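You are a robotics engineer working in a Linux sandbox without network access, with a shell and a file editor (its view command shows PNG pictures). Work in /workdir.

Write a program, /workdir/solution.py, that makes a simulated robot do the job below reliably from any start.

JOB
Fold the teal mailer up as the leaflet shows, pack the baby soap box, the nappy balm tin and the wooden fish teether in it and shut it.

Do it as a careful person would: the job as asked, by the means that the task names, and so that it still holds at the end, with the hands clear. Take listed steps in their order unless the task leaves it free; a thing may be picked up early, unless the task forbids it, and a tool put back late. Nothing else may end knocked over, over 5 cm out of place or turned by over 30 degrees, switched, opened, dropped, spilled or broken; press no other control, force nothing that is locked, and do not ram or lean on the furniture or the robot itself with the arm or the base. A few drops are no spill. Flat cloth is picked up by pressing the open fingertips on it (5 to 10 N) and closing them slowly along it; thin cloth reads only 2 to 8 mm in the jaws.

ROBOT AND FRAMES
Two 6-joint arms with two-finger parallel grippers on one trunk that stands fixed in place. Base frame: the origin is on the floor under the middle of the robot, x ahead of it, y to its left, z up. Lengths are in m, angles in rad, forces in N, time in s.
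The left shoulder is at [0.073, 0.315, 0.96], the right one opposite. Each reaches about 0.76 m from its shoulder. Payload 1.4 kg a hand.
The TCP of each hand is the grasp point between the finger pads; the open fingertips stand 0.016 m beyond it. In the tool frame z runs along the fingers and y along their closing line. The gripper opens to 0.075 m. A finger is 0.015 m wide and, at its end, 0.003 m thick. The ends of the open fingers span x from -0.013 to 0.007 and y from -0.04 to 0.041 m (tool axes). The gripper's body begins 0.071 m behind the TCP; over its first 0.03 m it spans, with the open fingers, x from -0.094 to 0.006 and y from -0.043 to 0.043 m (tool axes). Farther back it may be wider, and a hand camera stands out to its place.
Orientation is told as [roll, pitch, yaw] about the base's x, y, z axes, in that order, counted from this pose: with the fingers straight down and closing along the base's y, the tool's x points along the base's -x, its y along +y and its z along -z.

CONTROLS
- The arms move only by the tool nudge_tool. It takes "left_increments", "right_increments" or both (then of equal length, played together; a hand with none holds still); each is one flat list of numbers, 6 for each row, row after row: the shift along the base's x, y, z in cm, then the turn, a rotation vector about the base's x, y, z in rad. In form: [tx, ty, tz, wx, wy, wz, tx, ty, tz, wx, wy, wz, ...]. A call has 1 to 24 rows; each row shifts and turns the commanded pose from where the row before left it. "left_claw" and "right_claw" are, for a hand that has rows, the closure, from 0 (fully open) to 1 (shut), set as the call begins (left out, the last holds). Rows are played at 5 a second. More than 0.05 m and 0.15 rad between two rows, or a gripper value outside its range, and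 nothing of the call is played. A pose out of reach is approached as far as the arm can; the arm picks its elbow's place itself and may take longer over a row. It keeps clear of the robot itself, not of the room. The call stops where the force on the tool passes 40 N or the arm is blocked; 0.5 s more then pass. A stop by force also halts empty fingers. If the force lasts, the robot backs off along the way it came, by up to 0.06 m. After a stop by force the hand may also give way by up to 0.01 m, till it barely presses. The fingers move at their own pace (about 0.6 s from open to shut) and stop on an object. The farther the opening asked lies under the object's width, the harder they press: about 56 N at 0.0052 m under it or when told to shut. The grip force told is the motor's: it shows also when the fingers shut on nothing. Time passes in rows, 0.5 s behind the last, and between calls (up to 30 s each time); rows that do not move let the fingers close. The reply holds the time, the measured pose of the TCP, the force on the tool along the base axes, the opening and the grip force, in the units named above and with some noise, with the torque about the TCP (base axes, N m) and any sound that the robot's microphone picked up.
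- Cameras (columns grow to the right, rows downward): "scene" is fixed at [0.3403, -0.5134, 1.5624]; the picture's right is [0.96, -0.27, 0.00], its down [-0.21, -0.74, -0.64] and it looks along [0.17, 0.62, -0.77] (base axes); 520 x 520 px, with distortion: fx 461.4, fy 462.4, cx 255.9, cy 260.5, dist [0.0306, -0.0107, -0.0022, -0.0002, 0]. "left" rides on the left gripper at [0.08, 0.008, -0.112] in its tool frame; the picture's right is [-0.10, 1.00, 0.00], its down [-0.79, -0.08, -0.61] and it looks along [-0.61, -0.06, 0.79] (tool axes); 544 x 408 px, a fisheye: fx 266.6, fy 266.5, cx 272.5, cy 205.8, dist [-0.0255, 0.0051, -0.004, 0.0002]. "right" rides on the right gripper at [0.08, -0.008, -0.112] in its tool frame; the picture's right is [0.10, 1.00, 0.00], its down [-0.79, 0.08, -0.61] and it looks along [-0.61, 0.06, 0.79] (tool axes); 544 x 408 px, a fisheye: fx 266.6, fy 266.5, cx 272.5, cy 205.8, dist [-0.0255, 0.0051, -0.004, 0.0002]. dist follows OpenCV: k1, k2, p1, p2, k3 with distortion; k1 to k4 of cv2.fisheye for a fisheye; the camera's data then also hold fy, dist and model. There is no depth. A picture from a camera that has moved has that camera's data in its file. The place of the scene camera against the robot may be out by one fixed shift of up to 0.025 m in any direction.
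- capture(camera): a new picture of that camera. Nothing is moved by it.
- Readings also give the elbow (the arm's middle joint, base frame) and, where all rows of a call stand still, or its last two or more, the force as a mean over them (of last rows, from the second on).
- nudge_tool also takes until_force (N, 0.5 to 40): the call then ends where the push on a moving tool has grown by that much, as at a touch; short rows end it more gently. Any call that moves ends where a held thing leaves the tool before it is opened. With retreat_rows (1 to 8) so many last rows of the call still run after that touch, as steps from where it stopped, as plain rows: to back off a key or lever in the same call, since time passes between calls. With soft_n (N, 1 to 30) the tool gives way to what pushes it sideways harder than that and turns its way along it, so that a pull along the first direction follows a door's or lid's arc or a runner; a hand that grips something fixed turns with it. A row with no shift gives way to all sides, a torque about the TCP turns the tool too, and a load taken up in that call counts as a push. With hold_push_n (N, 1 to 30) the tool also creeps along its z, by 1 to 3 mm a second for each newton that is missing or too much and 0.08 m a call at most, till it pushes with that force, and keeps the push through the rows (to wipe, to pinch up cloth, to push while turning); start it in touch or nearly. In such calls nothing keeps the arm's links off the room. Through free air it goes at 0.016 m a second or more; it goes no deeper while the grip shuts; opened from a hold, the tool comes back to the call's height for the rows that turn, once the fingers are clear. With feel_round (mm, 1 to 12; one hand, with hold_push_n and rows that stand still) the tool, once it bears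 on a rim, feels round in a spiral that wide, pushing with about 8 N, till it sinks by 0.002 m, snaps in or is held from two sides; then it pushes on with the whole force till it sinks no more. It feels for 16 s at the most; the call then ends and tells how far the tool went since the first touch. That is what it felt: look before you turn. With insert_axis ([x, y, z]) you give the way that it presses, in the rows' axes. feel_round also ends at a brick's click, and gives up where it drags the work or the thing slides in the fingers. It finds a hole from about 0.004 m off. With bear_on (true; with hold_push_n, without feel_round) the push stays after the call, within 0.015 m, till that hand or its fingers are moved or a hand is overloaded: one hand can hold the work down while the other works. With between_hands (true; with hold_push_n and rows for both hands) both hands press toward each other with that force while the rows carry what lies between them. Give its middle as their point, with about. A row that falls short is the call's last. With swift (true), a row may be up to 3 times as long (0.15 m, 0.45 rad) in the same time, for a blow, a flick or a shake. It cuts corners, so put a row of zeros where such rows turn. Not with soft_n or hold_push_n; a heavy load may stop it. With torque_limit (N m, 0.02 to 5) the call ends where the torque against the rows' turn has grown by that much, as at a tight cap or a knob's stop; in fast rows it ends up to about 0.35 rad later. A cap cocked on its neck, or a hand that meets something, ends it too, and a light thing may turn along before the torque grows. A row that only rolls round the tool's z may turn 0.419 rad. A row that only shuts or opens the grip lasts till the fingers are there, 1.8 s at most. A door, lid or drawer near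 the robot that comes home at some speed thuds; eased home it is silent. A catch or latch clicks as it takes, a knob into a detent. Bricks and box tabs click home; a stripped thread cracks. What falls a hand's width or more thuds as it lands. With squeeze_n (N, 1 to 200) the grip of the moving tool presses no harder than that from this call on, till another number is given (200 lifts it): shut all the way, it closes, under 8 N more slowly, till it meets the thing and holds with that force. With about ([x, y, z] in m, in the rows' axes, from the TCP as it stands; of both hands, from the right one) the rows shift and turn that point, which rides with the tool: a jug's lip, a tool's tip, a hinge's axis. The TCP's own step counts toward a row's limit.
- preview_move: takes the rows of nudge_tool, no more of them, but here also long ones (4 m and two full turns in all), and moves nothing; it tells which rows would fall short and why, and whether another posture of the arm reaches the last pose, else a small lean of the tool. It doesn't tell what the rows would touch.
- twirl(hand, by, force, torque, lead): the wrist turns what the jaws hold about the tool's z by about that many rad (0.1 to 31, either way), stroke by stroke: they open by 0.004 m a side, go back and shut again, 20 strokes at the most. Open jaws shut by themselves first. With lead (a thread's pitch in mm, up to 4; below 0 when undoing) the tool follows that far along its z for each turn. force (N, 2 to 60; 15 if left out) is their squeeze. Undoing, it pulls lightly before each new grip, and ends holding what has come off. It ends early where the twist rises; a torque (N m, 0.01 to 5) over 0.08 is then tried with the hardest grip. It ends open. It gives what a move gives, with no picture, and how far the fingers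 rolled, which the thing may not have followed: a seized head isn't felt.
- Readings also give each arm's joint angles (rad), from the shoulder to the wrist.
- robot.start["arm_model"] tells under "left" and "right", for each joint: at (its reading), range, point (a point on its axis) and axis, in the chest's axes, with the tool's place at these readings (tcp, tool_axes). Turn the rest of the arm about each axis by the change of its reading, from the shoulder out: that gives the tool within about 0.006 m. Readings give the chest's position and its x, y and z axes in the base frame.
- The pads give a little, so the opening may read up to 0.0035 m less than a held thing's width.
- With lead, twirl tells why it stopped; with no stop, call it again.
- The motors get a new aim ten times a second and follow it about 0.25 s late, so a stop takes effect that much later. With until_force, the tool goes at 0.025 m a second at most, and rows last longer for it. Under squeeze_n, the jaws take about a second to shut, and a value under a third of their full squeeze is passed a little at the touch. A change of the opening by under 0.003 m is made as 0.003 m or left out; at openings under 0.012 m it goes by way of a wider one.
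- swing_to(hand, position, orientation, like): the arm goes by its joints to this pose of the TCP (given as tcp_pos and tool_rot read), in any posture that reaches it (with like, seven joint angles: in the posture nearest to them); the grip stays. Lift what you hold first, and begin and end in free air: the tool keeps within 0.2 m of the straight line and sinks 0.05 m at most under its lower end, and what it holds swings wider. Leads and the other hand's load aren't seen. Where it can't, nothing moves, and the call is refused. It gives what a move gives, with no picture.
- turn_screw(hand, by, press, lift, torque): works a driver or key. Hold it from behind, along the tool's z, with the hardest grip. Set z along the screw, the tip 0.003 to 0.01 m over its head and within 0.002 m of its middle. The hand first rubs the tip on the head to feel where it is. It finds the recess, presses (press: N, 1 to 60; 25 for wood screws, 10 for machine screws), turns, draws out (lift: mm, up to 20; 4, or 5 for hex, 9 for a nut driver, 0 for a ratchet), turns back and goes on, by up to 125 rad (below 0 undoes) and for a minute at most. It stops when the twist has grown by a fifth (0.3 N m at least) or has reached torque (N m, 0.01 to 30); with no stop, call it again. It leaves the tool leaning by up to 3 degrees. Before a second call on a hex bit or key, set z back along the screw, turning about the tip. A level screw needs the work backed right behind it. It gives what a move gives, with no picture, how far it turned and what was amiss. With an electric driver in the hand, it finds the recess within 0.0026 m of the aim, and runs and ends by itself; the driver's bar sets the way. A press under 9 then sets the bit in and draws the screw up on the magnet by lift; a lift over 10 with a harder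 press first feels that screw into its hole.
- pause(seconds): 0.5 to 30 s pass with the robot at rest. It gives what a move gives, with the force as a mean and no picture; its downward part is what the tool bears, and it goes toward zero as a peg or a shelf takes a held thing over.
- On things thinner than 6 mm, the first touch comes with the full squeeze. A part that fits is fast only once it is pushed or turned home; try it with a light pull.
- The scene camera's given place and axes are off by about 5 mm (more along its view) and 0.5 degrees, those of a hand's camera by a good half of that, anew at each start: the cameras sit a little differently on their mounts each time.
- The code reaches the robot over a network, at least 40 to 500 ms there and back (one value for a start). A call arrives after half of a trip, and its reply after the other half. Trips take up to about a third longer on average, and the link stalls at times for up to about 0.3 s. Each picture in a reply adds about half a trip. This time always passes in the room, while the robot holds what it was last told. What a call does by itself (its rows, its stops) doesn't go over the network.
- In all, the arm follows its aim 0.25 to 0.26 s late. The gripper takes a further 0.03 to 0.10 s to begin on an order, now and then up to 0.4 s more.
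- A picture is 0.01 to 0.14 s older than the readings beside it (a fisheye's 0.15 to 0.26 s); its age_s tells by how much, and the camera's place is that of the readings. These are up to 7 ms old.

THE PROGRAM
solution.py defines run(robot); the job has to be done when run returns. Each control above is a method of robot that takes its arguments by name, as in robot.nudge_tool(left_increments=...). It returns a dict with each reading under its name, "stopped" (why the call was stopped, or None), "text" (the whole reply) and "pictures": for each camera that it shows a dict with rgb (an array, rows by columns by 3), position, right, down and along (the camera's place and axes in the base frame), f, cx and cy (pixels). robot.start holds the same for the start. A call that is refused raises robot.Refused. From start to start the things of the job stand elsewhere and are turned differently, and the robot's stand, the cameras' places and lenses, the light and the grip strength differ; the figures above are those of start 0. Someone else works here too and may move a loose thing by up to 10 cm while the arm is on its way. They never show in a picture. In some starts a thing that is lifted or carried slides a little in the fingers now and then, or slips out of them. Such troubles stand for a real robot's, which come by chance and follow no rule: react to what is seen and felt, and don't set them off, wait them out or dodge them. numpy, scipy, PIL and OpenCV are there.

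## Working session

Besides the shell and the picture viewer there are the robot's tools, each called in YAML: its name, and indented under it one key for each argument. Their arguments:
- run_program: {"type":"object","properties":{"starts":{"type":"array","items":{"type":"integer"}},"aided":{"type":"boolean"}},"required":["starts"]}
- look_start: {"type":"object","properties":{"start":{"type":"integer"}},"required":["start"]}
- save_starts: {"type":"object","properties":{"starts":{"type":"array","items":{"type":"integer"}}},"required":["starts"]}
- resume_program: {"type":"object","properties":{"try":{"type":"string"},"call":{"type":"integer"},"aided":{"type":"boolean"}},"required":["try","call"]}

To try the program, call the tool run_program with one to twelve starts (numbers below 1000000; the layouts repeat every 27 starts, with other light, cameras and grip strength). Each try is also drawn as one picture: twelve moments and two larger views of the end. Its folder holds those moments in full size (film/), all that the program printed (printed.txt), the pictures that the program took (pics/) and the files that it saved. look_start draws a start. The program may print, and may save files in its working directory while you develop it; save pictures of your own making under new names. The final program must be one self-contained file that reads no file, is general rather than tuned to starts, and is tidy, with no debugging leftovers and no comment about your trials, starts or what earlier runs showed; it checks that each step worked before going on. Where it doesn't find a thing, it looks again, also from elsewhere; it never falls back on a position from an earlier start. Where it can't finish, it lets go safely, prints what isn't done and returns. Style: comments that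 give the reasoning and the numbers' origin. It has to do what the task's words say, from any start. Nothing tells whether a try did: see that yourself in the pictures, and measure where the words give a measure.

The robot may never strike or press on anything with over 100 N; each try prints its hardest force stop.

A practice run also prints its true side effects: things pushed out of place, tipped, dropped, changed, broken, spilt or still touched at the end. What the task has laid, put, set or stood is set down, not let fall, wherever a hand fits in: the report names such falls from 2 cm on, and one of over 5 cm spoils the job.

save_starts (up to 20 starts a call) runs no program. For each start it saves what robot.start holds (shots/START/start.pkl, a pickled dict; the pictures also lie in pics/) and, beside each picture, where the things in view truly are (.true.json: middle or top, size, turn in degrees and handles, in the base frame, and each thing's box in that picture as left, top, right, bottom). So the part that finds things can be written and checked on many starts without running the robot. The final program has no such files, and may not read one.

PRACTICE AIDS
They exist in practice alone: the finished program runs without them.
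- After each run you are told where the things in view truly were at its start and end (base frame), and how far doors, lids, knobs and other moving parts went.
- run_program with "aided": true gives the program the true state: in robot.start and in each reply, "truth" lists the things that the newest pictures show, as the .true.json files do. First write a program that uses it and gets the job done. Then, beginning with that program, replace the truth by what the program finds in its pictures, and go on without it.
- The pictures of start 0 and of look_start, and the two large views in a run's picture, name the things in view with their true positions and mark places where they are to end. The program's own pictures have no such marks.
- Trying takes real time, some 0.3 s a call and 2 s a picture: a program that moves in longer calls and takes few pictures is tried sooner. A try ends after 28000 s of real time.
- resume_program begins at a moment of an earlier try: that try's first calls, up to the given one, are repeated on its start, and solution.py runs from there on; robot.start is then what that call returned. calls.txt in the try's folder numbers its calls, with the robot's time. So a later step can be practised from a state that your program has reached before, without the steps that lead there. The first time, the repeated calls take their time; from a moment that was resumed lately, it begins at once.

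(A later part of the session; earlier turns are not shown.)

```bash
cd /workdir; cat src/p0_head.py src/p1_mailer.py
```

```text
"""Fold the teal mailer, pack the soap box, the balm tin and the fish teether, and shut it.

Lengths are in mm, angles in degrees (joints in rad) and forces in N. The mailer's frame has its
origin on the table under the middle of the floor panel, u to the right, v towards the lid, z up.
Every move is written for the right hand; the left hand plays its mirror image.

The arms read several degrees off and give way by some mm a newton. So they are first calibrated on
the flat blank, the mailer is measured again before each fold, and a push is commanded as a place
plus the force wanted there.
"""
import re

import cv2
import numpy as np
from scipy.spatial.transform import Rotation

TABLE = 740.0  # usual table height; what is left over goes into the arms' calibration


class Failed(Exception):
    """A step did not have the effect that it should."""


# ---------------------------------------------------------------------------------- geometry

def spin(axis, rad):
    x, y, z = axis
    c, s = np.cos(rad), np.sin(rad)
    k = 1 - c
    return np.array([[c + x * x * k, x * y * k - z * s, x * z * k + y * s],
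                     [y * x * k + z * s, c + y * y * k, y * z * k - x * s],
                     [z * x * k - y * s, z * y * k + x * s, c + z * z * k]])


def rx(a):
    return spin((1, 0, 0), np.radians(a))


def ry(a):
    return spin((0, 1, 0), np.radians(a))


def rz(a):
    return spin((0, 0, 1), np.radians(a))


def from_vector(w):
    return Rotation.from_rotvec(np.array(w, float)).as_matrix()


def turn_between(A, B):
    """Rotation vector that takes the pose A to the pose B."""
    return Rotation.from_matrix(B[:3, :3] @ A[:3, :3].T).as_rotvec()


def at(p=(0, 0, 0), R=np.eye(3)):
    M = np.eye(4)
    M[:3, :3], M[:3, 3] = R, p
    return M


def about(p, R):
    """The turn R about the point p."""
    return at(p - R @ np.array(p, float), R)


def inverse(M):
    return at(-M[:3, :3].T @ M[:3, 3], M[:3, :3].T)


def apply(M, points):
    return np.asarray(points, float) @ M[:3, :3].T + M[:3, 3]


def shift(M, *d):
    return at(M[:3, 3] + d, M[:3, :3])


def backed(M, d):
    """The hand's pose M drawn back along its fingers."""
    return M @ at((0, 0, -d))


def blend(A, B, t):
    return at(A[:3, 3] + t * (B - A)[:3, 3], from_vector(t * turn_between(A, B)) @ A[:3, :3])


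def on_table(x, y, yaw):
    return at((x, y, TABLE), rz(yaw))


def yaw_of(M):
    return np.degrees(np.arctan2(M[1, 0], M[0, 0]))


def wrap(a):
    return (a + 180) % 360 - 180


def norm(v):
    return float(np.linalg.norm(v))


def attitude(camera, back=0, side=0):
    """Fingers down and the hand's camera towards the azimuth `camera` (-90 is the robot's side).

    `back` leans the hand's body towards its camera, `side` a quarter turn to the left of that.
    """
    return rz(camera) @ rx(-side) @ ry(back) @ np.diag([1.0, -1.0, -1.0])


def pose(point, *lean):
    return at(point, attitude(*lean))


# -------------------------------------------------------------------------------- the mailer

HALF = 1.4  # half the card's thickness; the creases lie in its middle


def cutting_plan():
    """Panels as name: (parent, point on the crease, its axis, outline, the outline's cut edges).

    The sizes are those of the flat blank, measured in rectified pictures. A positive angle folds
    a panel the way that the leaflet shows.
    """
    def both(half):
        return half + [(-u, v) for u, v in half[::-1]]

    plan = {
        'floor': (None, (0, 0), (1, 0), both([(103.3, -54), (103.3, 54)]), []),
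        'front': ('floor', (0, -54), (-1, 0), both([(11.5, -112.6), (99.8, -112.6), (99.8, -54)]),
                  [0, 4]),
        'back': ('floor', (0, 54), (1, 0), both([(99.8, 54), (99.8, 111.9)]), []),
        'lid': ('back', (0, 111.9), (1, 0), both([(92.3, 111.9), (92.3, 216.6)]), []),
        'tuck': ('lid', (0, 216.6), (1, 0),
                 both([(88.5, 216.6), (86.5, 254), (82, 264), (72, 269.7)]), range(7)),
    }
    ear = [(99.8, 57), (146, 57), (150.3, 61), (150.3, 94.3), (126.3, 109.1), (99.8, 110.6)]
    wing = [(92.3, 113.5), (100, 115), (110, 120), (122, 131), (133, 145.3), (141, 159),
            (141, 194), (92.3, 210.2)]
    for s, side in ((1, ' right'), (-1, ' left')):
        for name, parent, outline, cuts in (
                ('front ear', 'front', [(u, -v) for u, v in ear], range(5)),
                ('back ear', 'back', ear, range(5)),
                ('outer', 'floor', [(103.3, -56.1), (161.4, -56.1), (161.4, 56.1), (103.3, 56.1)],
                 [0, 2]),
                ('top', 'outer' + side, [(161.4, -52), (168.1, -52), (168.1, 52), (161.4, 52)], []),
                ('inner', 'top' + side,
                 [(168.1, -52.1), (224.9, -49.1), (224.9, 49.1), (168.1, 52.1)], range(3)),
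                ('wing', 'lid', wing, range(7))):
            plan[name + side] = (parent, (s * outline[0][0], 0), (0, -s),
                                 [(s * u, v) for u, v in outline], cuts)
    return {name: (parent, np.r_[point, 0.0], np.r_[axis, 0.0], np.array(outline, float), cuts)
            for name, (parent, point, axis, outline, cuts) in plan.items()}


PANELS = cutting_plan()
NAMES = list(PANELS)
MIDDLE = (0, 45, 0)  # the flat blank's centre of area
OUTLINE = np.vstack([np.c_[p[3], np.zeros(len(p[3]))] for p in PANELS.values()])


def panel_frames(angles):
    """For each panel, the transform from the flat blank's coordinates to the mailer's frame."""
    frames = {'floor': at((0, 0, HALF))}
    for name in NAMES[1:]:
        parent, point, axis = PANELS[name][:3]
        frames[name] = frames[parent] @ about(point, spin(axis, np.radians(angles.get(name, 0))))
    return frames


def carried_by(hinge):
    """Which panels move when this crease is folded."""
    moved = {hinge}
    for name in NAMES:
        if PANELS[name][0] in moved:
            moved.add(name)
    return np.array([name in moved for name in NAMES])


def edge_samples():
    """A point every 5 mm round each panel: its panel, place, outward normal, and if it is cut."""
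    rows = []
    for k, (_, _, _, outline, cuts) in enumerate(PANELS.values()):
        for i, (a, b) in enumerate(zip(outline, np.roll(outline, -1, 0))):
            out = np.array([b[1] - a[1], a[0] - b[0]]) / norm(b - a)
            out *= np.sign(out @ (a - outline.mean(0)))
            n = max(1, int(norm(b - a) / 5))
            rows += [(k, np.r_[a + (b - a) * (j + 0.5) / n, 0], np.r_[out, 0], i in cuts)
                     for j in range(n)]
    return [np.array(column) for column in zip(*rows)]


EDGE_PANEL, EDGE_POINT, EDGE_OUT, EDGE_CUT = edge_samples()


def crosses(frames, eye, points, skip=None):
    """For each point, how far along the sight line from `eye` the first panel is (1 = the point)."""
    first = np.full(len(points), np.inf)
    for k, M in enumerate(frames):
        back = inverse(M)
        o = apply(back, eye)
        d = apply(back, points) - o
        t = -o[2] / np.where(np.abs(d[:, 2]) < 1e-9, 1e-9, d[:, 2])
        outline = PANELS[NAMES[k]][3]
        side = np.roll(outline, -1, 0) - outline
        rel = (o[:2] + t[:, None] * d[:, :2])[:, None] - outline
        area = side[:, 0] * rel[..., 1] - side[:, 1] * rel[..., 0]
        hit = (t > 0) & ((area >= 0).all(1) | (area <= 0).all(1))
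        if skip is not None:
            hit &= skip != k
        first = np.where(hit, np.minimum(first, t), first)
    return first
```

```bash
cd /workdir; cat src/p4_hand.py
```

```text
# ------------------------------------------------------------------------------------ moving

FREE = np.zeros(3)
ROW = (30, 0.125)  # mm and rad in one row, safely under the robot's limits
HOME = on_table(400, 0, -90)  # where both arms reach all of the mailer
REST = pose((330, -40, 200), -90, 5)  # beside it, out of the other arm's way


class Hand:
    """One hand. Poses are its fingertips', in the mailer's frame, mirrored for the left hand."""

    def __init__(self, rig, name):
        self.rig, self.name, self.side = rig, name, ' ' + name
        self.arm = Arm(rig.robot.start, name)
        self.flip = np.diag([1.0 if name == 'right' else -1.0, 1, 1, 1])
        self.sag = np.zeros(3)  # how far the arm comes to rest from its command
        self.restart()

    def restart(self):
        """Take the measured pose as the command, as the robot does after a stop."""
        self.command, self.aim, self.push = self.read(), self.place(), FREE

    def read(self):
        reply = self.rig.reply
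        R = Rotation.from_euler('xyz', reply[self.name + '_tool_rot']).as_matrix()
        return at(1000 * np.array(reply[self.name + '_tcp_pos']), R @ np.diag([-1.0, 1, -1]))

    def joints(self):
        return self.arm.solve(self.read() @ TIP)[0]

    def load(self):
        reply = self.rig.reply
        return np.array(reply.get(self.name + '_mean force', reply[self.name + '_wrist_force']))

    def place(self):
        """Where the fingertips truly are, in the base frame."""
        q, load = self.joints(), self.load()
        load = load * np.clip(norm(load) / 3 - 1, 0, 1)  # the first 3 N are joint friction
        return self.arm.truly(q + FLEX * (self.arm.levers(q) @ load))

    def axes(self):
        return (self.rig.box @ self.flip)[:3, :3]

    def to_base(self, M):
        return self.rig.box @ self.flip @ M @ np.diag([1, self.flip[0, 0], 1, 1])

    def to_own(self, M):
        return self.flip @ inverse(self.rig.box) @ M @ np.diag([1, self.flip[0, 0], 1, 1])

    def fixed(self, M):
        """The pose that M would be with the mailer at HOME."""
        return self.flip @ inverse(self.rig.box) @ HOME @ self.flip @ M

    def goal(self):
        return self.to_own(self.aim)

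    def tip(self):
        return self.to_own(self.place())[:3, 3]

    def force(self):
        return self.axes().T @ self.load()

    def opening(self):
        return 1000 * self.rig.reply[self.name + '_opening']

    def margin(self, *poses):
        """The least room that these poses leave to the joints' limits and the robot's trunk."""
        room = []
        for M in map(self.to_base, poses):
            corners = apply(M, [(78, 0, -128), (-46, 0, -206), (-92, 0, -96)])
            trunk = np.maximum(corners[:, 0] - 190, corners[:, 2] - 920).min()
            room += [self.arm.solve(inverse(self.arm.stand()) @ M)[1], trunk / 125]
        return min(room)

    def order(self, M, push):
        """The command that brings the fingertips to M (base frame) while they push with `push`."""
        true, margin = self.arm.solve(inverse(self.arm.stand()) @ M)
        if margin < -0.1:
            raise Failed('a pose is out of the reach of the %s arm' % self.name)
        q = true - self.arm.misreading(true - self.arm.misreading(true))
        q += (1 / STIFFNESS + FLEX) * (self.arm.levers(q) @ push)
        return shift(self.arm.forward(q)[0] @ inverse(TIP), *-self.sag)

    def plan(self, keys, step):
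        """Commands through the keys, each a pose or a (pose, force), `step` mm apart."""
        rows = []
        for key in keys:
            M, push = key if isinstance(key, tuple) else (key, FREE)
            M, push, A = self.to_base(M), self.axes() @ push, self.aim
            n = int(np.ceil(max(1, norm((M - A)[:3, 3]) / step, norm(push - self.push) / 5,
                                norm(turn_between(A, M)) / min(0.12, 0.012 * step))))
            rows += [self.order(blend(A, M, t), self.push + t * (push - self.push))
                     for t in np.arange(1, n + 1) / n]
            self.aim, self.push = M, push
        return rows

    def move(self, *keys, step=10, jaws=None, **options):
        self.rig.play({self: self.plan(keys, step)}, {self: jaws}, **options)

    def travel(self, *keys, jaws=None):
        """A quick move through free air, which also shows how far the arm sags."""
        self.move(*keys, step=35, jaws=jaws)
        self.sag = self.sag + 0.3 * ((self.read() - self.command)[:3, 3] - self.sag)

    def arc(self, M):
        """The way to M by even joint turns, which stays within reach, kept from dipping."""
        a, b = self.arm.solve(self.aim)[0], self.arm.solve(self.to_base(M))[0]
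        n, floor = int(np.abs(b - a).max() / 0.3) + 1, min(self.goal()[2, 3], M[2, 3])
        keys = [self.to_own(self.arm.forward(a + (b - a) * i / n)[0]) for i in range(1, n)]
        return [shift(K, 0, 0, max(0, floor - K[2, 3])) for K in keys] + [M]

    def fly(self, M, jaws=None):
        self.travel(*self.arc(M), jaws=jaws)

    def rise(self, z):
        if self.goal()[2, 3] < z:
            self.move(shift(self.goal(), 0, 0, z - self.goal()[2, 3]), step=20)

    def rest(self):
        if norm((self.goal() - self.fixed(REST))[:3, 3]) > 20:
            self.rise(130)
            self.fly(self.fixed(REST))

    def grip(self, jaws, **options):
        self.rig.play({self: [self.command]}, {self: jaws}, **options)

    def touch(self, M, press):
        """Step down until the fingers bear near M, press there, and return the pose of the touch."""
        self.move(shift(M, 0, 0, 5))
        idle = min(2, self.force()[2])
        for z in np.arange(2, -14, -2.5):
            self.move(shift(M, 0, 0, z))
            if self.force()[2] > max(7, idle + 6):  # clear of the joints' friction
                break
        M = at(self.tip(), M[:3, :3])
        self.aim, self.push = self.to_base(M), -self.load()
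        self.move((M, (0, 0, -press)))
        return M

    def follow(self, M, push, most=14):
        """Go to M against a crease; return the push that should make up for the lag, and the lag."""
        self.move((M, push), step=8)
        lag = M[:3, 3] - self.tip()
        levers = self.arm.levers(self.joints()) @ self.axes()
        give = 1000 * levers.T @ (levers * (1 / STIFFNESS + FLEX)[:, None])
        push = push + 0.8 * np.linalg.solve(give + np.eye(3), lag)
        return push * min(1, most / (norm(push) + 1e-9)), norm(lag)

    def parts(self, own_camera):
        """The arm as convex parts in the base frame, for masking it in pictures."""
        M, parts = self.place(), hand_parts(self.opening())
        if own_camera:
            return [apply(M, part) for part in parts]
        parts.append(block((-20, 98), (-22, 22), (-108, -150)))
        cube, joints = block(*[(-42, 42)] * 3), self.arm.forward(self.joints())[1]
        return ([apply(M, part) for part in parts]
                + [np.vstack([a + cube, b + cube]) for a, b in zip(joints[1:], joints[2:])])


class Rig:
    """The robot's two hands and cameras, and what is known of the mailer."""

    def __init__(self, robot):
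        self.robot, self.reply = robot, robot.start
        self.box, self.angles = HOME, {}
        self.left, self.right = self.hands = Hand(self, 'left'), Hand(self, 'right')
        self.calibration, self.things = Calibration(self.hands), things_to_pack()
        self.carried, self.heard = None, ''

    def other(self, hand):
        return self.left if hand is self.right else self.right

    def call(self, control, **arguments):
        try:
            self.reply = getattr(self.robot, control)(**arguments)
        except self.robot.Refused as refusal:
            raise Failed('the robot refused a move: %s' % refusal)
        self.heard += ' '.join(re.findall(r'heard: (.*)', self.reply['text']))

    def play(self, paths, jaws, **options):
        """Send the hands' commands as rows of increments, 24 at a time."""
        paths = {hand: list(path) for hand, path in paths.items()}
        while any(paths.values()):
            arguments, sent = {}, {}
            for hand, path in paths.items():
                sent[hand] = rows = [hand.command]
                while path and len(rows) <= 24:
                    A, B = rows[-1], path[0]
                    size = max(norm((B - A)[:3, 3]) / ROW[0], norm(turn_between(A, B)) / ROW[1])
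                    rows.append(path.pop(0) if size <= 1 else blend(A, B, 1 / np.ceil(size)))
            for hand, rows in sent.items():
                rows += rows[-1:] * (max(map(len, sent.values())) - len(rows))
                arguments[hand.name + '_increments'] = [
                    float(x) for A, B in zip(rows, rows[1:])
                    for x in np.r_[(B - A)[:3, 3] / 10, turn_between(A, B)]]
                if jaws.get(hand) is not None:
                    arguments[hand.name + '_claw'] = float(1 - np.clip(jaws[hand], 0, 75) / 75)
            self.call('nudge_tool', **arguments, **options)
            for hand, rows in sent.items():
                hand.command = rows[-1]
            text = self.reply['text']
            if 'held thing left' in text and not self.carried:
                # Card sliding out of the fingers stops both arms; take up the rest of the rows.
                row = int(re.search(r'stopped in row (\d+)', text).group(1))
                for hand in self.hands:
                    paths[hand] = sent.get(hand, [hand.command] * (row + 1))[row:] + paths.get(hand, [])
                    hand.command = hand.read()
            elif self.reply['stopped'] or 'short' in text:
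                for hand in self.hands:
                    hand.restart()
                raise Failed('a move was stopped (%s)' % (self.reply['stopped'] or 'it fell short'))

    def view(self, hand):
        """A picture from this hand at rest, its camera placed by the arm's calibration."""
        self.call('pause', seconds=0.5)  # the picture is up to 0.26 s older than the readings
        picture = self.robot.capture(camera=hand.name)['pictures'][hand.name]
        axes = Rotation.from_matrix(np.c_[picture['right'], picture['down'], picture['along']])
        hand.mount = inverse(hand.read() @ TIP) @ at(1000 * np.array(picture['position']),
                                                     axes.as_matrix())
        view = View(picture, hand.place() @ hand.mount @ hand.arm.camera())
        for other in self.hands:
            for part in other.parts(other is hand):
                view.hide(part)
        return view
```

```bash
cd /workdir; cat src/p2_arm.py src/p3_view.py
```

```text
# ---------------------------------------------------------------------------------- the arms

JOINTS = [0, 1, 3, 4, 5, 6]  # the third of the seven readings belongs to no real joint
TIP = at((2, 0, 16.5))       # the fingertips' middle in the tool frame
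# Newton metres for a radian between a joint's aim and its motor, and radians that a newton metre
# bends behind the motor: found by pushing on the table.
STIFFNESS = np.array([300, 400, 350, 16, 15, 11.0])
FLEX = np.array([0.001, 0.0011, 0.0011, 0.005, 0.005, 0.005])


class Arm:
    """Kinematics of one arm, from its joints to the fingertips, and the errors of its readings."""

    def __init__(self, start, name):
        model = start['arm_model'][name]
        chest = at(1000 * np.array(start['chest position']))
        self.zero = np.array(model['at'])[JOINTS]
        self.limits = np.array(model['range'])[JOINTS]
        self.points = apply(chest, 1000 * np.array(model['point'])[JOINTS])
        self.axes = np.array(model['axis'], float)[JOINTS]
        self.axes /= np.linalg.norm(self.axes, axis=1, keepdims=True)
        tool = Rotation.from_matrix(np.array(model['tool_axes']).T).as_matrix()
        self.tool = chest @ at(1000 * np.array(model['tcp']), tool) @ TIP
        self.errors = USUAL_ERRORS.copy()
        # With all joints at zero the arm stands upright, which shows its link lengths.
        M, p, axes = self.forward(np.zeros(6))
        wrist, forearm = np.r_[p[5, 0], p[4, 1:]], p[3] - p[2]
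        self.sense = np.sign(axes[0, 2])
        self.shoulder = np.array([p[1, 0] - p[0, 0], p[1, 2]])
        self.links = p[2, 2] - p[1, 2], np.hypot(forearm[0], forearm[2]), wrist[2] - p[3, 2]
        self.crank = np.arctan2(forearm[0], forearm[2])
        self.wrist = apply(inverse(M), wrist)

    def forward(self, q):
        """The fingertips' pose, and a point on each joint's axis with its direction."""
        R, p, points, axes = np.eye(3), np.zeros(3), [], []
        for point, axis, angle in zip(self.points, self.axes, q - self.zero):
            points.append(R @ point + p)
            axes.append(R @ axis)
            R = R @ spin(axis, angle)
            p = points[-1] - R @ point
        return at(p, R) @ self.tool, np.array(points), np.array(axes)

    def solve(self, M):
        """Joints for the pose M, and the margin to the nearest limit (below 0: out of reach)."""
        upper, fore, last = self.links
        wrist = apply(M, self.wrist)
        out = wrist[:2] - self.points[0, :2]
        azimuth = np.arctan2(out[1], out[0])
        R = spin((0, 0, 1), -azimuth) @ M[:3, :3]
        z = R[:, 2]
        pitch = np.arctan2(z[0], z[2]) % (2 * np.pi)
        aim = np.array([norm(out) - last * np.sin(pitch), wrist[2] - last * np.cos(pitch)])
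        aim -= self.shoulder
        bend = np.arccos(np.clip((aim @ aim - upper ** 2 - fore ** 2) / (2 * upper * fore), -1, 1))
        lift = np.arctan2(*aim) - np.arctan2(fore * np.sin(bend), upper + fore * np.cos(bend))
        elbow = bend - self.crank
        x = np.array([np.cos(pitch), 0, -np.sin(pitch)])
        roll = np.arctan2(np.cross(x, R[:, 0]) @ z, x @ R[:, 0])
        q = np.array([self.sense * azimuth, lift, elbow, pitch - lift - elbow,
                      np.arccos(np.clip(self.sense * z[1], -1, 1)), self.sense * roll])
        slack = np.minimum(q - self.limits[:, 0], self.limits[:, 1] - q).min()
        return q, min(slack, (upper + fore - norm(aim)) / 125)

    def levers(self, q):
        """Metres that the fingertips move for a radian of each joint."""
        M, points, axes = self.forward(q)
        return np.cross(axes, M[:3, 3] - points) / 1000

    def weights(self, q):
        """Gravity's torque on each joint; rough masses will do, as the calibration scales it."""
        M, p, axes = self.forward(q)
        centres = np.array([(p[1] + p[2]) / 2, (p[2] + p[3]) / 2, p[4], p[5],
                            apply(M, (-46, 0, -100))])
        loads = np.outer([1.4, 1.0, 0.45, 0.4, 0.6], [0, 0, -0.0098])
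        return np.array([axes[i] @ np.cross(centres - p[i], loads)[max(i - 1, 0):].sum(0)
                         for i in range(6)])

    def misreading(self, q):
        return self.errors[OFFSETS] + self.errors[BENDING] * self.weights(q)

    def stand(self):
        """How the arm's foot truly stands against its drawing."""
        return shift(about(self.points[0], from_vector([*self.errors[TILT], 0])), *self.errors[FOOT])

    def truly(self, q):
        """The fingertips' true pose when the joints read q."""
        return self.stand() @ self.forward(q + self.misreading(q))[0]

    def camera(self):
        """The camera's true pose against its drawing."""
        return at(self.errors[LENS], from_vector(self.errors[GAZE]))


# An arm's errors: its camera's place (mm) and aim, its foot's place (mm) and tilt, each joint's
# zero, and its bending (rad for a newton metre); with their means and spreads on such arms.
LENS, GAZE, FOOT, TILT, OFFSETS, BENDING = np.split(np.arange(23), [3, 6, 9, 11, 17])
USUAL_ERRORS = np.r_[np.zeros(10), -0.015, 0, 0.008, -0.004, 0, 0, 0,
                     0, 0.0004, 0.0009, 0.0063, 0.009, 0]
ERROR_SPREAD = np.r_[[3] * 3, [0.005] * 3, 8, 5, 3, 0.005, 0.01, [0.012] * 3, [0.04] * 3,
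                     1e-5, 0.0003, 0.0003, 0.001, 0.002, 1e-5]
# ------------------------------------------------------------------------------------ seeing

def block(xs, ys, zs):
    return np.array([(x, y, z) for x in xs for y in ys for z in zs], float)


def hand_parts(opening):
    """Convex parts of a hand in the fingertips' frame, after the sizes given for the gripper."""
    profile = [(3, 0), (-4, 0), (-44, -44), (-96, -70), (3, -40), (3, -80), (-96, -80)]
    parts = [np.array([(x, s * (opening / 2 + t), z) for x, z in profile for t in (0, 2 - 0.31 * z)])
             for s in (1, -1)]
    parts.append(block((-96, 8), np.linspace(-52, 52, 7), (-76, -98, -120)))
    parts.append(block((-78, -14), (-32, 0, 32), (-110, -160, -210)))
    return parts


class View:
    """One picture with the camera's pose, its tealness, and where the robot is in the way."""

    def __init__(self, picture, pose):
        self.lens, self.pose, self.rgb = picture, pose, picture['rgb']
        soft = cv2.GaussianBlur(self.rgb.astype(np.float32), (0, 0), 0.7)
        # Green and blue over red, against the brightness: card reads about 0.5, in shadow too,
        # and wood, the things and the robot read 0 or less.
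        self.teal = (soft[..., 1:].mean(-1) - soft[..., 0]) / (soft.mean(-1) + 12)
        self.clear = np.zeros(self.teal.shape, np.uint8)
        self.clear[3:-3, 3:-3] = 1
        if picture['model'] == 'fisheye':  # its picture ends in a circle
            rows, columns = np.indices(self.teal.shape)
            self.clear[np.hypot(columns - picture['cx'], rows - picture['cy']) > 262] = 0

    def project(self, points):
        x, y, z = np.moveaxis(apply(inverse(self.pose), points), -1, 0)
        lens, k = self.lens, self.lens['dist']
        if lens['model'] == 'fisheye':
            r = np.hypot(x, y) + 1e-9
            t = np.minimum(np.arctan2(r, z), 1.5)
            scale = t * np.polyval([k[3], k[2], k[1], k[0], 1], t * t) / r
        else:
            z = np.maximum(z, 1)
            scale = np.polyval([k[1], k[0], 1], np.minimum((x * x + y * y) / (z * z), 1)) / z
        return np.stack([lens['f'] * x * scale + lens['cx'], lens['fy'] * y * scale + lens['cy']], -1)

    def hide(self, part):
        if apply(inverse(self.pose), part)[:, 2].max() > 20:
            hull = cv2.convexHull(np.int32(np.clip(self.project(part), -2000, 2000)))
            cv2.fillConvexPoly(self.clear, hull, 0)
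            cv2.polylines(self.clear, [hull], True, 0, 7)

    @staticmethod
    def sample(image, pixels):
        pixels = np.float32(pixels)
        return cv2.remap(image, pixels[..., 0], pixels[..., 1], cv2.INTER_LINEAR)

    def rectify(self, image, plane, size, step):
        """`image` seen square on to the plane z = 0 of a frame, rows along its y."""
        u, v = np.meshgrid(*[(np.arange(n) - (n - 1) / 2) * step for n in size])
        return self.sample(image, self.project(apply(plane, np.stack([u, v, 0 * u], -1))))


class Fit:
    """The folded mailer laid over one picture by its edges, where teal ends.

    The unknowns are the mailer's place on the table, a small error of the camera's pose, and the
    creases named in `spreads`; each is tied to its first guess by its spread.
    """

    def __init__(self, view, box, angles, spreads, slide, camera=(1.5, 0.35), start=None):
        self.view, self.guess, self.hinges = view, (box, angles), list(spreads)
        self.spread = np.r_[slide, slide, slide / 2.5, [camera[0]] * 3, [camera[1]] * 3,
                            list(spreads.values())]
        self.x = np.zeros(len(self.spread)) if start is None else start * self.spread
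        for doubt in (1, 0.8, 0.6, 0.4, 0.25, 0.15, 0.08, 0.04, 0.02):
            self.improve(doubt)
        self.place()
        self.score = (np.where(self.matched, 1, -0.5).sum()
                      - 2 * np.sum((self.x / self.spread) ** 2))

    def place(self):
        x, (box, angles) = self.x, self.guess
        self.box = shift(box @ at(R=rz(x[2])), x[0], x[1], 0)
        self.angles = {**angles, **{h: angles.get(h, 0) + d for h, d in zip(self.hinges, x[9:])}}
        # Moving the mailer about the camera is the same as moving the camera the other way.
        self.error = shift(about(self.view.pose[:3, 3], from_vector(np.radians(x[6:9]))), *x[3:6])
        return np.array([self.error @ self.box @ M for M in panel_frames(self.angles).values()])

    def edges(self, frames):
        """The edge samples that the camera should see, with their pixels and outward normals."""
        view, eye, M = self.view, self.view.pose[:3, 3], frames[EDGE_PANEL]
        points = np.einsum('nij,nj->ni', M[:, :3, :3], EDGE_POINT) + M[:, :3, 3]
        out, face = np.einsum('nij,nj->ni', M[:, :3, :3], EDGE_OUT), M[:, :3, 2]
        sight = points - eye
        range_ = np.linalg.norm(sight, axis=1)
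        sight /= range_[:, None]
        facing = (face * sight).sum(1)
        across = np.cross(np.cross(face, out), sight)
        across /= np.linalg.norm(across, axis=1, keepdims=True) + 1e-9
        across *= np.sign((across * out).sum(1))[:, None]
        # A cut edge is brown, so teal ends at the near face; a crease is teal all round.
        points += HALF * np.where(EDGE_CUT[:, None], -np.sign(facing)[:, None] * face, across)
        pixel = range_ / view.lens['f']
        seen = crosses(frames, eye, points, EDGE_PANEL) > 1 - 4 / range_
        alone = np.isinf(crosses(frames, eye, points + across * (2 + 3 * pixel)[:, None]))
        brown = EDGE_CUT & (-(out * sight).sum(1) * 2 * HALF > 1.5 * pixel)
        brown &= crosses(frames, eye, points + 3 * out, EDGE_PANEL) > 1 + 4 / range_
        pixels = view.project(points)
        free = view.sample(view.clear, pixels[None])[0] > 0
        use = np.flatnonzero(seen & (alone | brown) & free & (np.abs(facing) > 0.07))
        points, pixels = points[use], pixels[use]
        slope = np.stack([view.project(points + e) - pixels for e in np.eye(3)], -1)
        along = np.einsum('nij,nj->ni', slope, np.cross(face, out)[use])
        normals = along[:, ::-1] * [1, -1] / (np.linalg.norm(along, axis=1, keepdims=True) + 1e-9)
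        gain = np.einsum('ni,nij->nj', normals, slope)
        sign = np.sign((gain * across[use]).sum(1))[:, None]
        return EDGE_PANEL[use], points, pixels, normals * sign, gain * sign

    def improve(self, doubt):
        frames = self.place()
        self.panels, points, pixels, normals, gain = self.edges(frames)
        self.matched, self.doubt = np.zeros(len(points), bool), np.diag(self.spread ** 2)
        if len(points) < 5:
            return

        def swing(axis, point):
            return np.radians((gain * np.cross(axis, points - point)).sum(1))

        columns = [gain[:, 0], gain[:, 1], swing((0, 0, 1), self.box[:3, 3]), *gain.T]
        columns += [swing(axis, self.view.pose[:3, 3]) for axis in np.eye(3)]
        for hinge in self.hinges:
            M, (_, point, axis, _, _) = frames[NAMES.index(hinge)], PANELS[hinge]
            columns.append(swing(M[:3, :3] @ axis, apply(M, point)) * carried_by(hinge)[self.panels])
        J = np.array(columns).T

        # Seek each edge along its normal, as far as the doubt that is left could have moved it.
        reach = np.clip(doubt * np.linalg.norm(J * self.spread, axis=1), 1.5, 25)
        steps = np.arange(-int(2 * reach.max()) - 2, int(2 * reach.max()) + 2.1, 0.5)
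        line = pixels[:, None] + steps[:, None] * normals[:, None]
        teal, clear = self.view.sample(self.view.teal, line), self.view.sample(self.view.clear, line)
        teal = np.clip(teal, -0.1, 0.5)
        drop = (teal[:, :-6] - teal[:, 6:]) * (teal[:, :-6] > 0.15) * clear[:, :-6] * clear[:, 6:]
        steps = steps[3:-3]
        best = np.argmax(drop * np.exp(-0.5 * (steps / reach[:, None]) ** 2), 1)
        near = drop * (np.abs(steps - steps[best, None]) <= 2)
        found = near.max(1) > 0.15
        miss = (near ** 2 @ steps) / ((near ** 2).sum(1) + 1e-9)

        # Neighbouring samples err together, so four of them count as one with a pixel's error.
        left, prior = miss, np.diag(self.spread ** -2.0)
        for width in (1, 0.6, 0.4):
            weight = found / (1 + (left / (1 + width * reach)) ** 2) ** 2 / (4 + reach ** 2)
            inform = J.T @ (J * weight[:, None]) + prior
            step = np.linalg.solve(inform, J.T @ (weight * miss) - prior @ self.x)
            left = miss - J @ step
        self.x = self.x + step
        self.matched = found & (np.abs(left) < 1.5)
        self.doubt, self.pixels = np.linalg.inv(inform), pixels

    def good(self, share):
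        return self.matched.sum() >= max(40, share * len(self.matched))

    def support(self, name):
        """How many edge samples of this panel were found, and how many should have been."""
        mine = self.panels == NAMES.index(name)
        return int(self.matched[mine].sum()), int(mine.sum())


def find_blank(view):
    """The flat blank's rough pose: its shape is slid and turned over the rectified table."""
    step, half = 6.0, 47  # the blank reaches 250 mm from its middle
    centre, size = (480, 50), (2 * half + 121,) * 2
    plane = at((*centre, TABLE + 2 * HALF))
    teal = view.rectify(view.teal, plane, size, step)
    vote = np.where(teal > 0.15, 1, -1) * (view.rectify(view.clear, plane, size, step) > 0)
    best = (-np.inf,)
    for yaw in range(0, 360, 4):
        shape = np.zeros((2 * half + 1,) * 2, np.uint8)
        for panel in PANELS.values():
            corners = (panel[3] - MIDDLE[:2]) @ rz(yaw)[:2, :2].T / step + half
            cv2.fillPoly(shape, [np.int32(corners * 16)], 1, shift=4)
        template = 2.0 * shape - cv2.dilate(shape, np.ones((9, 9), np.uint8))
        scores = cv2.matchTemplate(np.float32(vote), np.float32(template), cv2.TM_CCORR)
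        _, score, _, corner = cv2.minMaxLoc(scores)
        if score > best[0]:
            middle = centre + (np.array(corner) + half - (size[0] - 1) / 2) * step
            best = score, on_table(*middle, yaw) @ inverse(at(MIDDLE))
    return best[1]
```

```bash
cd /workdir; cat src/p3b_things.py src/p3c_calibration.py src/p5_table.py src/p9_run.py
```

```text
class Thing:
    """A thing to pack: its outline about its middle, long side along x, and where it lies."""

    HEIGHT = 18.5

    def __init__(self, name, half, tint, width, slot):
        self.name, self.width, self.slot = name, width, slot
        self.outline = np.array(half + [(x, -y) for x, y in half[::-1]], float)
        self.tint = np.array(tint, np.float32)  # how it stands out from wood, in Lab
        self.round = len(half) > 10
        self.pose, self.packed = None, False

    def stencils(self, yaw, drop, step):
        """Its edges by doubled direction, and its face against a ring round it.

        `drop` is how far its foot seems shifted from its top, which shows one side wall.
        """
        half = int(62 / step)
        corners = self.outline @ rz(yaw)[:2, :2].T
        edges = np.zeros((2 * half + 1,) * 2 + (2,), np.float32)
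        for a, b in zip(corners, np.roll(corners, -1, 0)):
            out = np.array([b[1] - a[1], a[0] - b[0]]) / norm(b - a)
            line = a + (b - a) * np.linspace(0, 1, int(2 * norm(b - a) / step) + 2)[:, None]
            doubled = np.array([out[0] ** 2 - out[1] ** 2, 2 * out[0] * out[1]])
            walled = out @ drop > 3
            for moved, weight in ((drop, 0.4 * walled), (0, 1 - 0.3 * walled)):
                x, y = np.int32(np.round((line + moved) / step + half)).clip(0, 2 * half).T
                np.add.at(edges, (y, x), doubled * weight * norm(b - a) / len(line))
        face = np.zeros(edges.shape[:2], np.uint8)
        cv2.fillPoly(face, [np.int32((corners / step + half) * 16)], 1, shift=4)
        ring = cv2.dilate(face, np.ones((2 * int(14 / step) + 1,) * 2, np.uint8)) - face
        return edges / np.linalg.norm(edges, axis=2).sum(), face / face.sum(), ring / ring.sum()

    def match(self, view, centre, radius, step, yaws):
        """The best score, up to 1.5, and pose for its top face within `radius` of `centre`."""
        n = 2 * (int(radius / step) + int(62 / step)) + 1
        rgb, teal, clear = (view.rectify(image, at(centre), (n, n), step)
                            for image in (view.rgb, view.teal, view.clear))
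        lab = np.float32(cv2.cvtColor(rgb, cv2.COLOR_RGB2LAB))
        soft = cv2.GaussianBlur(lab * np.float32([0.5, 1.5, 1.5]), (0, 0), 0.8)
        gy, gx = np.gradient(soft, axis=(0, 1))
        xx, xy, yy = [(a * b).sum(-1) * (clear > 0) for a, b in ((gx, gx), (gx, gy), (gy, gy))]
        grain = np.dstack([xx - yy, 2 * xy]) / (xx + yy + 6 * step)[..., None]
        grain = np.float32(np.dstack([grain, teal > 0.1]))  # a teal face counts against it
        tint = lab @ self.tint
        bare = (teal < 0.1) & (clear > 0)
        tint = np.float32(np.where(bare, tint, np.median(tint[bare]) if bare.any() else 0))
        eye = view.pose[:3, 3] - centre
        drop = eye[:2] * self.HEIGHT / (eye[2] + self.HEIGHT)
        best = (-np.inf, None)
        for yaw in yaws[:1] if self.round else yaws:
            edges, face, ring = self.stencils(yaw, drop, step)
            stands_out = cv2.matchTemplate(tint, np.float32(face - ring), cv2.TM_CCORR)
            scores = cv2.matchTemplate(grain, np.float32(np.dstack([edges, -face])), cv2.TM_CCORR)
            _, score, _, corner = cv2.minMaxLoc(scores + 0.5 * np.tanh(stands_out / 8))
            if score > best[0]:
                offset = (np.array(corner) - int(radius / step)) * step
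                best = score, at((*(centre[:2] + offset), centre[2] - self.HEIGHT), rz(yaw))
        return best

    def seek(self, view, near, radius):
        """Its score and pose, sought on the level of the point `near`: roughly, then finely."""
        top = np.array([0, 0, self.HEIGHT])
        _, rough = self.match(view, near + top, radius, 3.0, np.arange(0, 360, 8))
        return self.match(view, rough[:3, 3] + top, 14, 1.0, yaw_of(rough) + np.arange(-8, 9, 2))


def things_to_pack():
    """Soap and fish lie crosswise at the mailer's ends, and the tin goes between them last."""
    disc = [(25 * np.cos(a), 25 * np.sin(a)) for a in np.radians(np.arange(7.5, 180, 15))]
    fish = [(44, 2), (25, 21), (20, 23), (14, 22), (-22.5, 6), (-40, 17.5), (-44, 15)]
    return [Thing('baby soap box', [(37.5, 24), (-37.5, 24)], (0, -0.3, 0.7), 48, 42),
            Thing('wooden fish teether', fish, (0.08, -0.3, 0.8), 38, 42),
            Thing('nappy balm tin', disc, (0.05, 0.8, -0.5), 48, 0)]


class Calibration:
    """A Kalman filter over both arms' errors and the flat blank's place (x, y, yaw)."""

    UNMODELLED = np.diag([0.3] * 3 + [0.06] * 3) ** 2  # mm and degrees that the model leaves over

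    def __init__(self, hands):
        self.hands, self.blank = hands, None
        self.spread = np.r_[ERROR_SPREAD, ERROR_SPREAD, 100, 100, 30]
        self.doubt = np.diag(self.spread ** 2)

    def forget_blank(self):
        self.doubt[-3:] = self.doubt[:, -3:] = 0
        self.doubt[-3:, -3:] = np.diag(self.spread[-3:] ** 2)

    def adopt(self, x):
        self.hands[0].arm.errors, self.hands[1].arm.errors = np.split(x[:-3], 2)
        self.blank = on_table(*x[-3:])

    def learn(self, hand, fit):
        """Take in one picture; refuse it if the blank can't be where it was thought to be."""
        seen, q = inverse(fit.error @ fit.box) @ fit.view.pose, hand.joints()

        def miss(x):
            self.adopt(x)
            A, B = self.blank @ seen, hand.arm.truly(q) @ hand.mount @ hand.arm.camera()
            return np.r_[(B - A)[:3, 3], np.degrees(turn_between(A, B))]

        blank = fit.box if self.blank is None else self.blank
        x = prior = np.r_[self.hands[0].arm.errors, self.hands[1].arm.errors, blank[:2, 3],
                          yaw_of(blank)]
        for _ in range(3):
            now, steps = miss(x), 1e-3 * self.spread
            H = np.array([miss(x + step) - now for step in np.diag(steps)]).T / steps
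            expected = H @ self.doubt @ H.T + fit.doubt[3:9, 3:9] / 3 + self.UNMODELLED
            gain = self.doubt @ H.T @ np.linalg.inv(expected)
            news = now + H @ (prior - x)
            x = prior - gain @ news
        self.surprise = news @ np.linalg.solve(expected, news)  # about 6 by chance
        self.adopt(x if self.surprise < 60 else prior)
        if self.surprise < 60:
            self.doubt = self.doubt - gain @ expected @ gain.T
        return self.surprise < 60

    def sight(self, hand, view):
        """Find the flat blank in a picture and learn from it."""
        fit = None if self.blank is None else Fit(view, self.blank, {}, {}, 1e-3, (12, 2.5))
        if fit is None or not fit.good(0.75):
            fit = Fit(view, find_blank(view), {}, {}, 1e-3, (12, 2.5))
        if not fit.good(0.75):
            return False
        if self.learn(hand, fit):
            return True
        self.forget_blank()
        return self.learn(hand, fit)


# ------------------------------------------------------------------- getting the table ready

# The fingers hide what lies beyond them, so the far part of the table takes a leaning hand.
LOOKOUTS = [pose((360, -50, 230), -90), pose((370, 70, 220), -90, 22),
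            pose((210, -50, 240), -90), pose((220, 70, 240), -90, 22), pose((500, 0, 220), -90, 15)]
# Postures like those of the folding, turned far enough to tell each joint's error from the rest.
POSTURES = [pose((130, -50, 200), -90), pose((60, 0, 130), -90), pose((110, 40, 85), -90, 40, 20),
            pose((150, 60, 75), -90, 0, 60), pose((40, 130, 75), -90, 30, 80),
            pose((60, 40, 90), -135, 20), pose((100, 100, 75), -20, 35),
            pose((60, -50, 75), 0, 30, -55), pose((30, 60, 170), 0, 25, -10)]
GRIP_LEVEL = 5   # fingertips this far above a thing's foot
PACK_LEAN = 28   # lifts the gripper's broad back over the mailer's back wall


def sight_blank(rig, hand):
    """Measure the flat blank from where the hand is, if that is over it, or from the lookouts."""
    for lookout in [None] * bool(hand.goal()[0, 3] < 230) + POSTURES[:1] + LOOKOUTS[2::-1]:
        if lookout is not None:
            rig.other(hand).rest()
            hand.rise(130)
            hand.fly(hand.fixed(lookout))
        if rig.calibration.sight(hand, rig.view(hand)):
            return rig.calibration.blank
    raise Failed('the flat mailer is not to be seen')


def calibrate(rig):
    for hand in rig.hands:
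        hand.fly(REST, jaws=0)
    for hand in rig.hands:
        hand.fly(hand.fixed(POSTURES[0]))
        x, y, _ = apply(sight_blank(rig, hand), MIDDLE)
        rig.box = on_table(np.clip(x - 45, 370, 420), np.clip(y, -60, 80), -90)
        seen = 0
        for M in POSTURES[1:]:
            if hand.margin(M) > 0:
                hand.fly(M)
                seen += rig.calibration.sight(hand, rig.view(hand))
        hand.rest()
        if seen < 4:
            raise Failed('too few pictures calibrate the %s arm' % hand.name)
    # Far enough out to lie on the table, as it did, and near enough to be reached.
    rig.box = on_table(np.clip(x - 90, 378, 410), 0, -90)


def apart(rig, thing, M):
    """How far M is from the nearest other thing; soap and fish pass for each other in a picture."""
    return min([norm((M - other.pose)[:2, 3]) for other in rig.things
                if other is not thing and other.pose is not None] + [np.inf])


def find_things(rig):
    """Look from one lookout after another until each thing has been seen."""
    for lookout in LOOKOUTS:
        for hand in rig.hands:
            sought = [thing for thing in rig.things if thing.pose is None]
            if sought and hand.margin(hand.fixed(lookout)) > 0:
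                hand.rise(130)
                hand.fly(hand.fixed(lookout), jaws=0)
                view = rig.view(hand)
                hand.rest()
                near = np.array([500, view.pose[1, 3], TABLE])
                hits = [(*thing.seek(view, near, 290), thing) for thing in sought]
                for score, M, thing in sorted(hits, key=lambda hit: -hit[0]):
                    if score > 0.88 and apart(rig, thing, M) > 45:
                        thing.pose = M
    for thing in rig.things:
        if thing.pose is None:
            raise Failed('the %s is not to be seen' % thing.name)


def hand_for(rig, point):
    return rig.left if point[1] > rig.box[1, 3] else rig.right


def best_grip(hand, thing, leans):
    """A grip across the thing's narrow side that is well within reach, or None."""
    M = hand.to_own(thing.pose)
    grips = [(min(0.3, hand.margin(G, shift(G, 0, 0, 70))) - abs(lean - PACK_LEAN) / 500
              - abs(wrap(azimuth + 90)) / 5000, G)
             for azimuth in (range(0, 360, 15) if thing.round else yaw_of(M) + np.array([0, 180]))
             for lean in leans for G in [pose(M[:3, 3] + (0, 0, GRIP_LEVEL), azimuth, lean)]]
    margin, G = max(grips, key=lambda grip: grip[0])
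    return G if margin > 0.04 else None


def pull_pose(hand, thing):
    """Fingertips on a thing's top, leaning to the shoulder; past 43 degrees the pads lift off."""
    M = hand.to_own(thing.pose)
    way = (hand.to_own(at(hand.arm.points[0])) - M)[:3, 3]
    azimuth = np.degrees(np.arctan2(way[1], way[0]))
    return max((pose(apply(M, (x, 0, thing.HEIGHT + 3)), azimuth, lean)
                for lean in (38, 43) for x in (0, -24, 24)),
               key=lambda M: min(0.1, hand.margin(M)))


def pull_closer(hand, thing):
    M = pull_pose(hand, thing)
    way = 70 * rz(yaw_of(M))[:, 0]
    hand.move(shift(M, 0, 0, 15), jaws=12)
    M = hand.touch(M, 6)
    hand.move((shift(M, *way), (0, 0, -6)), step=6)
    hand.move(shift(M, *way + (0, 0, 40)))
    thing.pose = shift(thing.pose, *hand.axes() @ (0.8 * way))


def pick(rig, thing, leans):
    """Take the thing up, after a last look from just above it. Return the hand, or None."""
    for _ in range(10):
        if thing.pose is None:
            find_things(rig)
        was, hand = thing.pose, hand_for(rig, thing.pose[:3, 3])
        G = best_grip(hand, thing, leans)
        if G is None and len(leans) == 1:
            return None
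        rig.other(hand).rest()
        hand.rise(75)
        hand.fly(shift(pull_pose(hand, thing) if G is None else G, 0, 0, 70), jaws=75)
        score, M = thing.seek(rig.view(hand), was[:3, 3], 130)
        stayed = norm((M - was)[:3, 3]) < 12
        thing.pose = M if score > (0.7 if stayed else 0.88) and apart(rig, thing, M) > 45 else None
        if thing.pose is None or not stayed:
            continue
        G = best_grip(hand, thing, leans)
        if G is None:
            if len(leans) > 1:
                pull_closer(hand, thing)
        elif norm(turn_between(G, hand.goal())) < 0.3:
            hand.move(shift(G, 0, 0, 30), G, step=12)
            if hand.force()[2] < 9:  # more would be a finger standing on the thing
                hand.grip(0, squeeze_n=20)
                if abs(hand.opening() - thing.width) < 9:
                    rig.carried = hand, thing, inverse(hand.aim) @ thing.pose
                    return hand
                hand.grip(75, squeeze_n=200)
    raise Failed('the %s could not be picked up' % thing.name)


def release(rig):
    """Open the carrying hand just enough, and note where that leaves the thing."""
    hand, thing, in_hand = rig.carried
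    M, rig.carried = hand.place() @ in_hand, None
    thing.pose = on_table(*M[:2, 3], yaw_of(M))
    hand.grip(thing.width + 12, squeeze_n=200)


def stroke(blank, goal, share):
    """The blank's pose a share of the way to the goal, turning about its middle."""
    return blend(blank @ at(MIDDLE), goal @ at(MIDDLE), share) @ inverse(at(MIDDLE))


def room_for(rig, thing, M, swept):
    """How far a thing at M stays from the folding hands, the sliding blank and the other things."""
    rim = apply(M, np.c_[thing.outline, np.zeros(len(thing.outline))])
    u, v, _ = apply(inverse(rig.box), rim).T
    # The gripper's body comes down to the things' height up to 335 mm beside the side walls.
    return min(np.maximum(np.abs(u) - np.where(v < 90, 335, 270), v - 300).min(),
               np.linalg.norm(rim[:, None] - swept, axis=2).min() - 25, apart(rig, thing, M) - 95)


def parking_grip(rig, hand, thing, swept, lean):
    """The grip at the free place nearest the middle, where the table is surest to be, or None."""
    for y in range(280, 520, 15):
        for x in range(565, 400, -30):
            M = on_table(x, -y * hand.flip[0, 0], 0)
            G = pose(hand.to_own(M)[:3, 3] + (0, 0, GRIP_LEVEL), -90, lean)
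            if room_for(rig, thing, M, swept) > 8 and hand.margin(G, shift(G, 0, 0, 70)) > 0.04:
                return G
    return None


def park(rig, thing, swept):
    """Move a thing to a free place, lying so that it is easy to take. It is carried low."""
    hand = pick(rig, thing, (-12, 0, 14, PACK_LEAN, 40))
    G = parking_grip(rig, hand, thing, swept, -np.degrees(np.arcsin(hand.goal()[2, 0])))
    if G is not None:
        hand.rise(35)
        hand.fly(shift(G, 0, 0, 30))
        hand.move(G)
    release(rig)
    hand.rise(75)


def make_room(rig):
    """Park what lies in the way or is hard to take; tell whether anything was moved."""
    rims = np.vstack([EDGE_POINT[::3], block(range(-80, 81, 40), range(-80, 241, 40), [0])])
    swept = np.vstack([apply(stroke(rig.calibration.blank, rig.box, t), rims)
                       for t in np.linspace(0, 1, 13)])
    moved = False
    for thing in sorted(rig.things, key=lambda thing: thing.pose[0, 3]):
        hand = hand_for(rig, thing.pose[:3, 3])
        if best_grip(hand, thing, [PACK_LEAN]) is None or room_for(rig, thing, thing.pose, swept) < 0:
            if parking_grip(rig, hand, thing, swept, PACK_LEAN) is not None:
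                attempt(rig, park, thing, swept)
                moved = True
    return moved


def press_poses(hand, blank, turn, moves):
    """Fingertip poses 80 mm from the blank's middle, as it is slid by `moves` and turned."""
    shares, arm = np.linspace(-0.5, 0.5, 6), 80 * hand.axes()[:, 0]
    points = [hand.to_own(at(apply(blank, MIDDLE) + (t + 0.5) * moves + rz(turn * t) @ arm))[:3, 3]
              for t in shares]
    azimuths = -90 + hand.flip[0, 0] * turn * shares  # the pads would brake the turn otherwise
    # The hand leads and the fingertips trail: pushed ahead, they would dig in or skip.
    u, v, _ = (points[-1] - points[0]) / norm(points[-1] - points[0])
    return max(([pose((*p[:2], 2 * HALF), azimuth, back - 20 * v, side + 8 * u)
                 for p, azimuth in zip(points, azimuths)]
                for back, side in ((4, 4), (14, 4), (14, 18), (28, 18), (28, 35))),
               key=lambda path: min(0.12, hand.margin(path[0], path[-1], shift(path[-1], 0, 0, 50))))


def drag(rig, turn, moves):
    """One stroke with both hands' fingertips pressed on the blank."""
    paths = {hand: press_poses(hand, rig.calibration.blank, turn, moves) for hand in rig.hands}
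    for hand in rig.hands:
        hand.rise(75)
    rig.play({hand: hand.plan(hand.arc(shift(path[0], 0, 0, 45)), 35)
              for hand, path in paths.items()}, dict.fromkeys(rig.hands, 0))
    for hand, path in paths.items():
        level = hand.touch(path[0], 7)[2, 3] - path[0][2, 3]
        path = [shift(M, 0, 0, level) for M in path]
        ways = np.gradient([M[:3, 3] for M in path], axis=0)
        # The soft wrists have to be led by about the friction that they will meet.
        paths[hand] = [(M, 4 * way / norm(way) - (0, 0, 7)) for M, way in zip(path, ways)]
        paths[hand] += [(path[-1], (0, 0, -3)), shift(path[-1], 0, 0, 40)]
    rig.play({hand: hand.plan(keys, 6) for hand, keys in paths.items()}, {})
    rig.play({hand: hand.plan(hand.arc(hand.fixed(pose((140, -30, 150), -90, 5))), 30)
              for hand in rig.hands}, {})


def slide_blank(rig):
    """Clear the way, and drag the blank to the working place stroke by stroke."""
    find_things(rig)
    for _ in range(16):
        blank = sight_blank(rig, rig.right)
        moves = apply(rig.box, MIDDLE) - apply(blank, MIDDLE)
        turn = wrap(yaw_of(rig.box) - yaw_of(blank))
        if make_room(rig):
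            continue
        if norm(moves) < 12 and abs(turn) < 3:
            rig.box = blank
            return
        if moves[0] > 25:  # it has crept towards the table's edge: first push it back
            turn = 0
        share = 1 / max(1, abs(turn) / 40, norm(moves) / 120)  # the hands have to stay apart
        turn, moves = share * turn, share * moves
        drag(rig, 1.3 * turn, 1.1 * moves)  # the fingertips slip by about that much
        rig.calibration.blank = shift(blank @ about(MIDDLE, rz(turn)), *moves)
        rig.calibration.forget_blank()
    raise Failed('the mailer could not be slid into place')


# ------------------------------------------------------------------------------ the whole job

def let_go(rig):
    """Set down what is carried, open both hands and take them clear."""
    if rig.carried:
        hand, thing, _ = rig.carried
        if abs(hand.opening() - thing.width) < 12:
            hand.move(shift(hand.goal(), 0, 0, GRIP_LEVEL + 2 - hand.goal()[2, 3]), until_force=10)
        release(rig)
    for hand in rig.hands:
        hand.restart()
        hand.grip(max(25, hand.opening()))
        hand.rise(min(hand.goal()[2, 3] + 60, 200))
    for hand in rig.hands:
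        hand.rest()


def attempt(rig, step, *arguments, tries=3):
    """Do a step; where its checks fail, let go and begin it again."""
    for left in range(tries - 1, -1, -1):
        try:
            return step(rig, *arguments)
        except Failed as why:
            if not left:
                raise
            print('%s: %s; trying again' % (step.__name__, why))
            let_go(rig)


STEPS = [calibrate, slide_blank]


def run(robot):
    rig = Rig(robot)
    for step in STEPS:
        attempt(rig, step)
```

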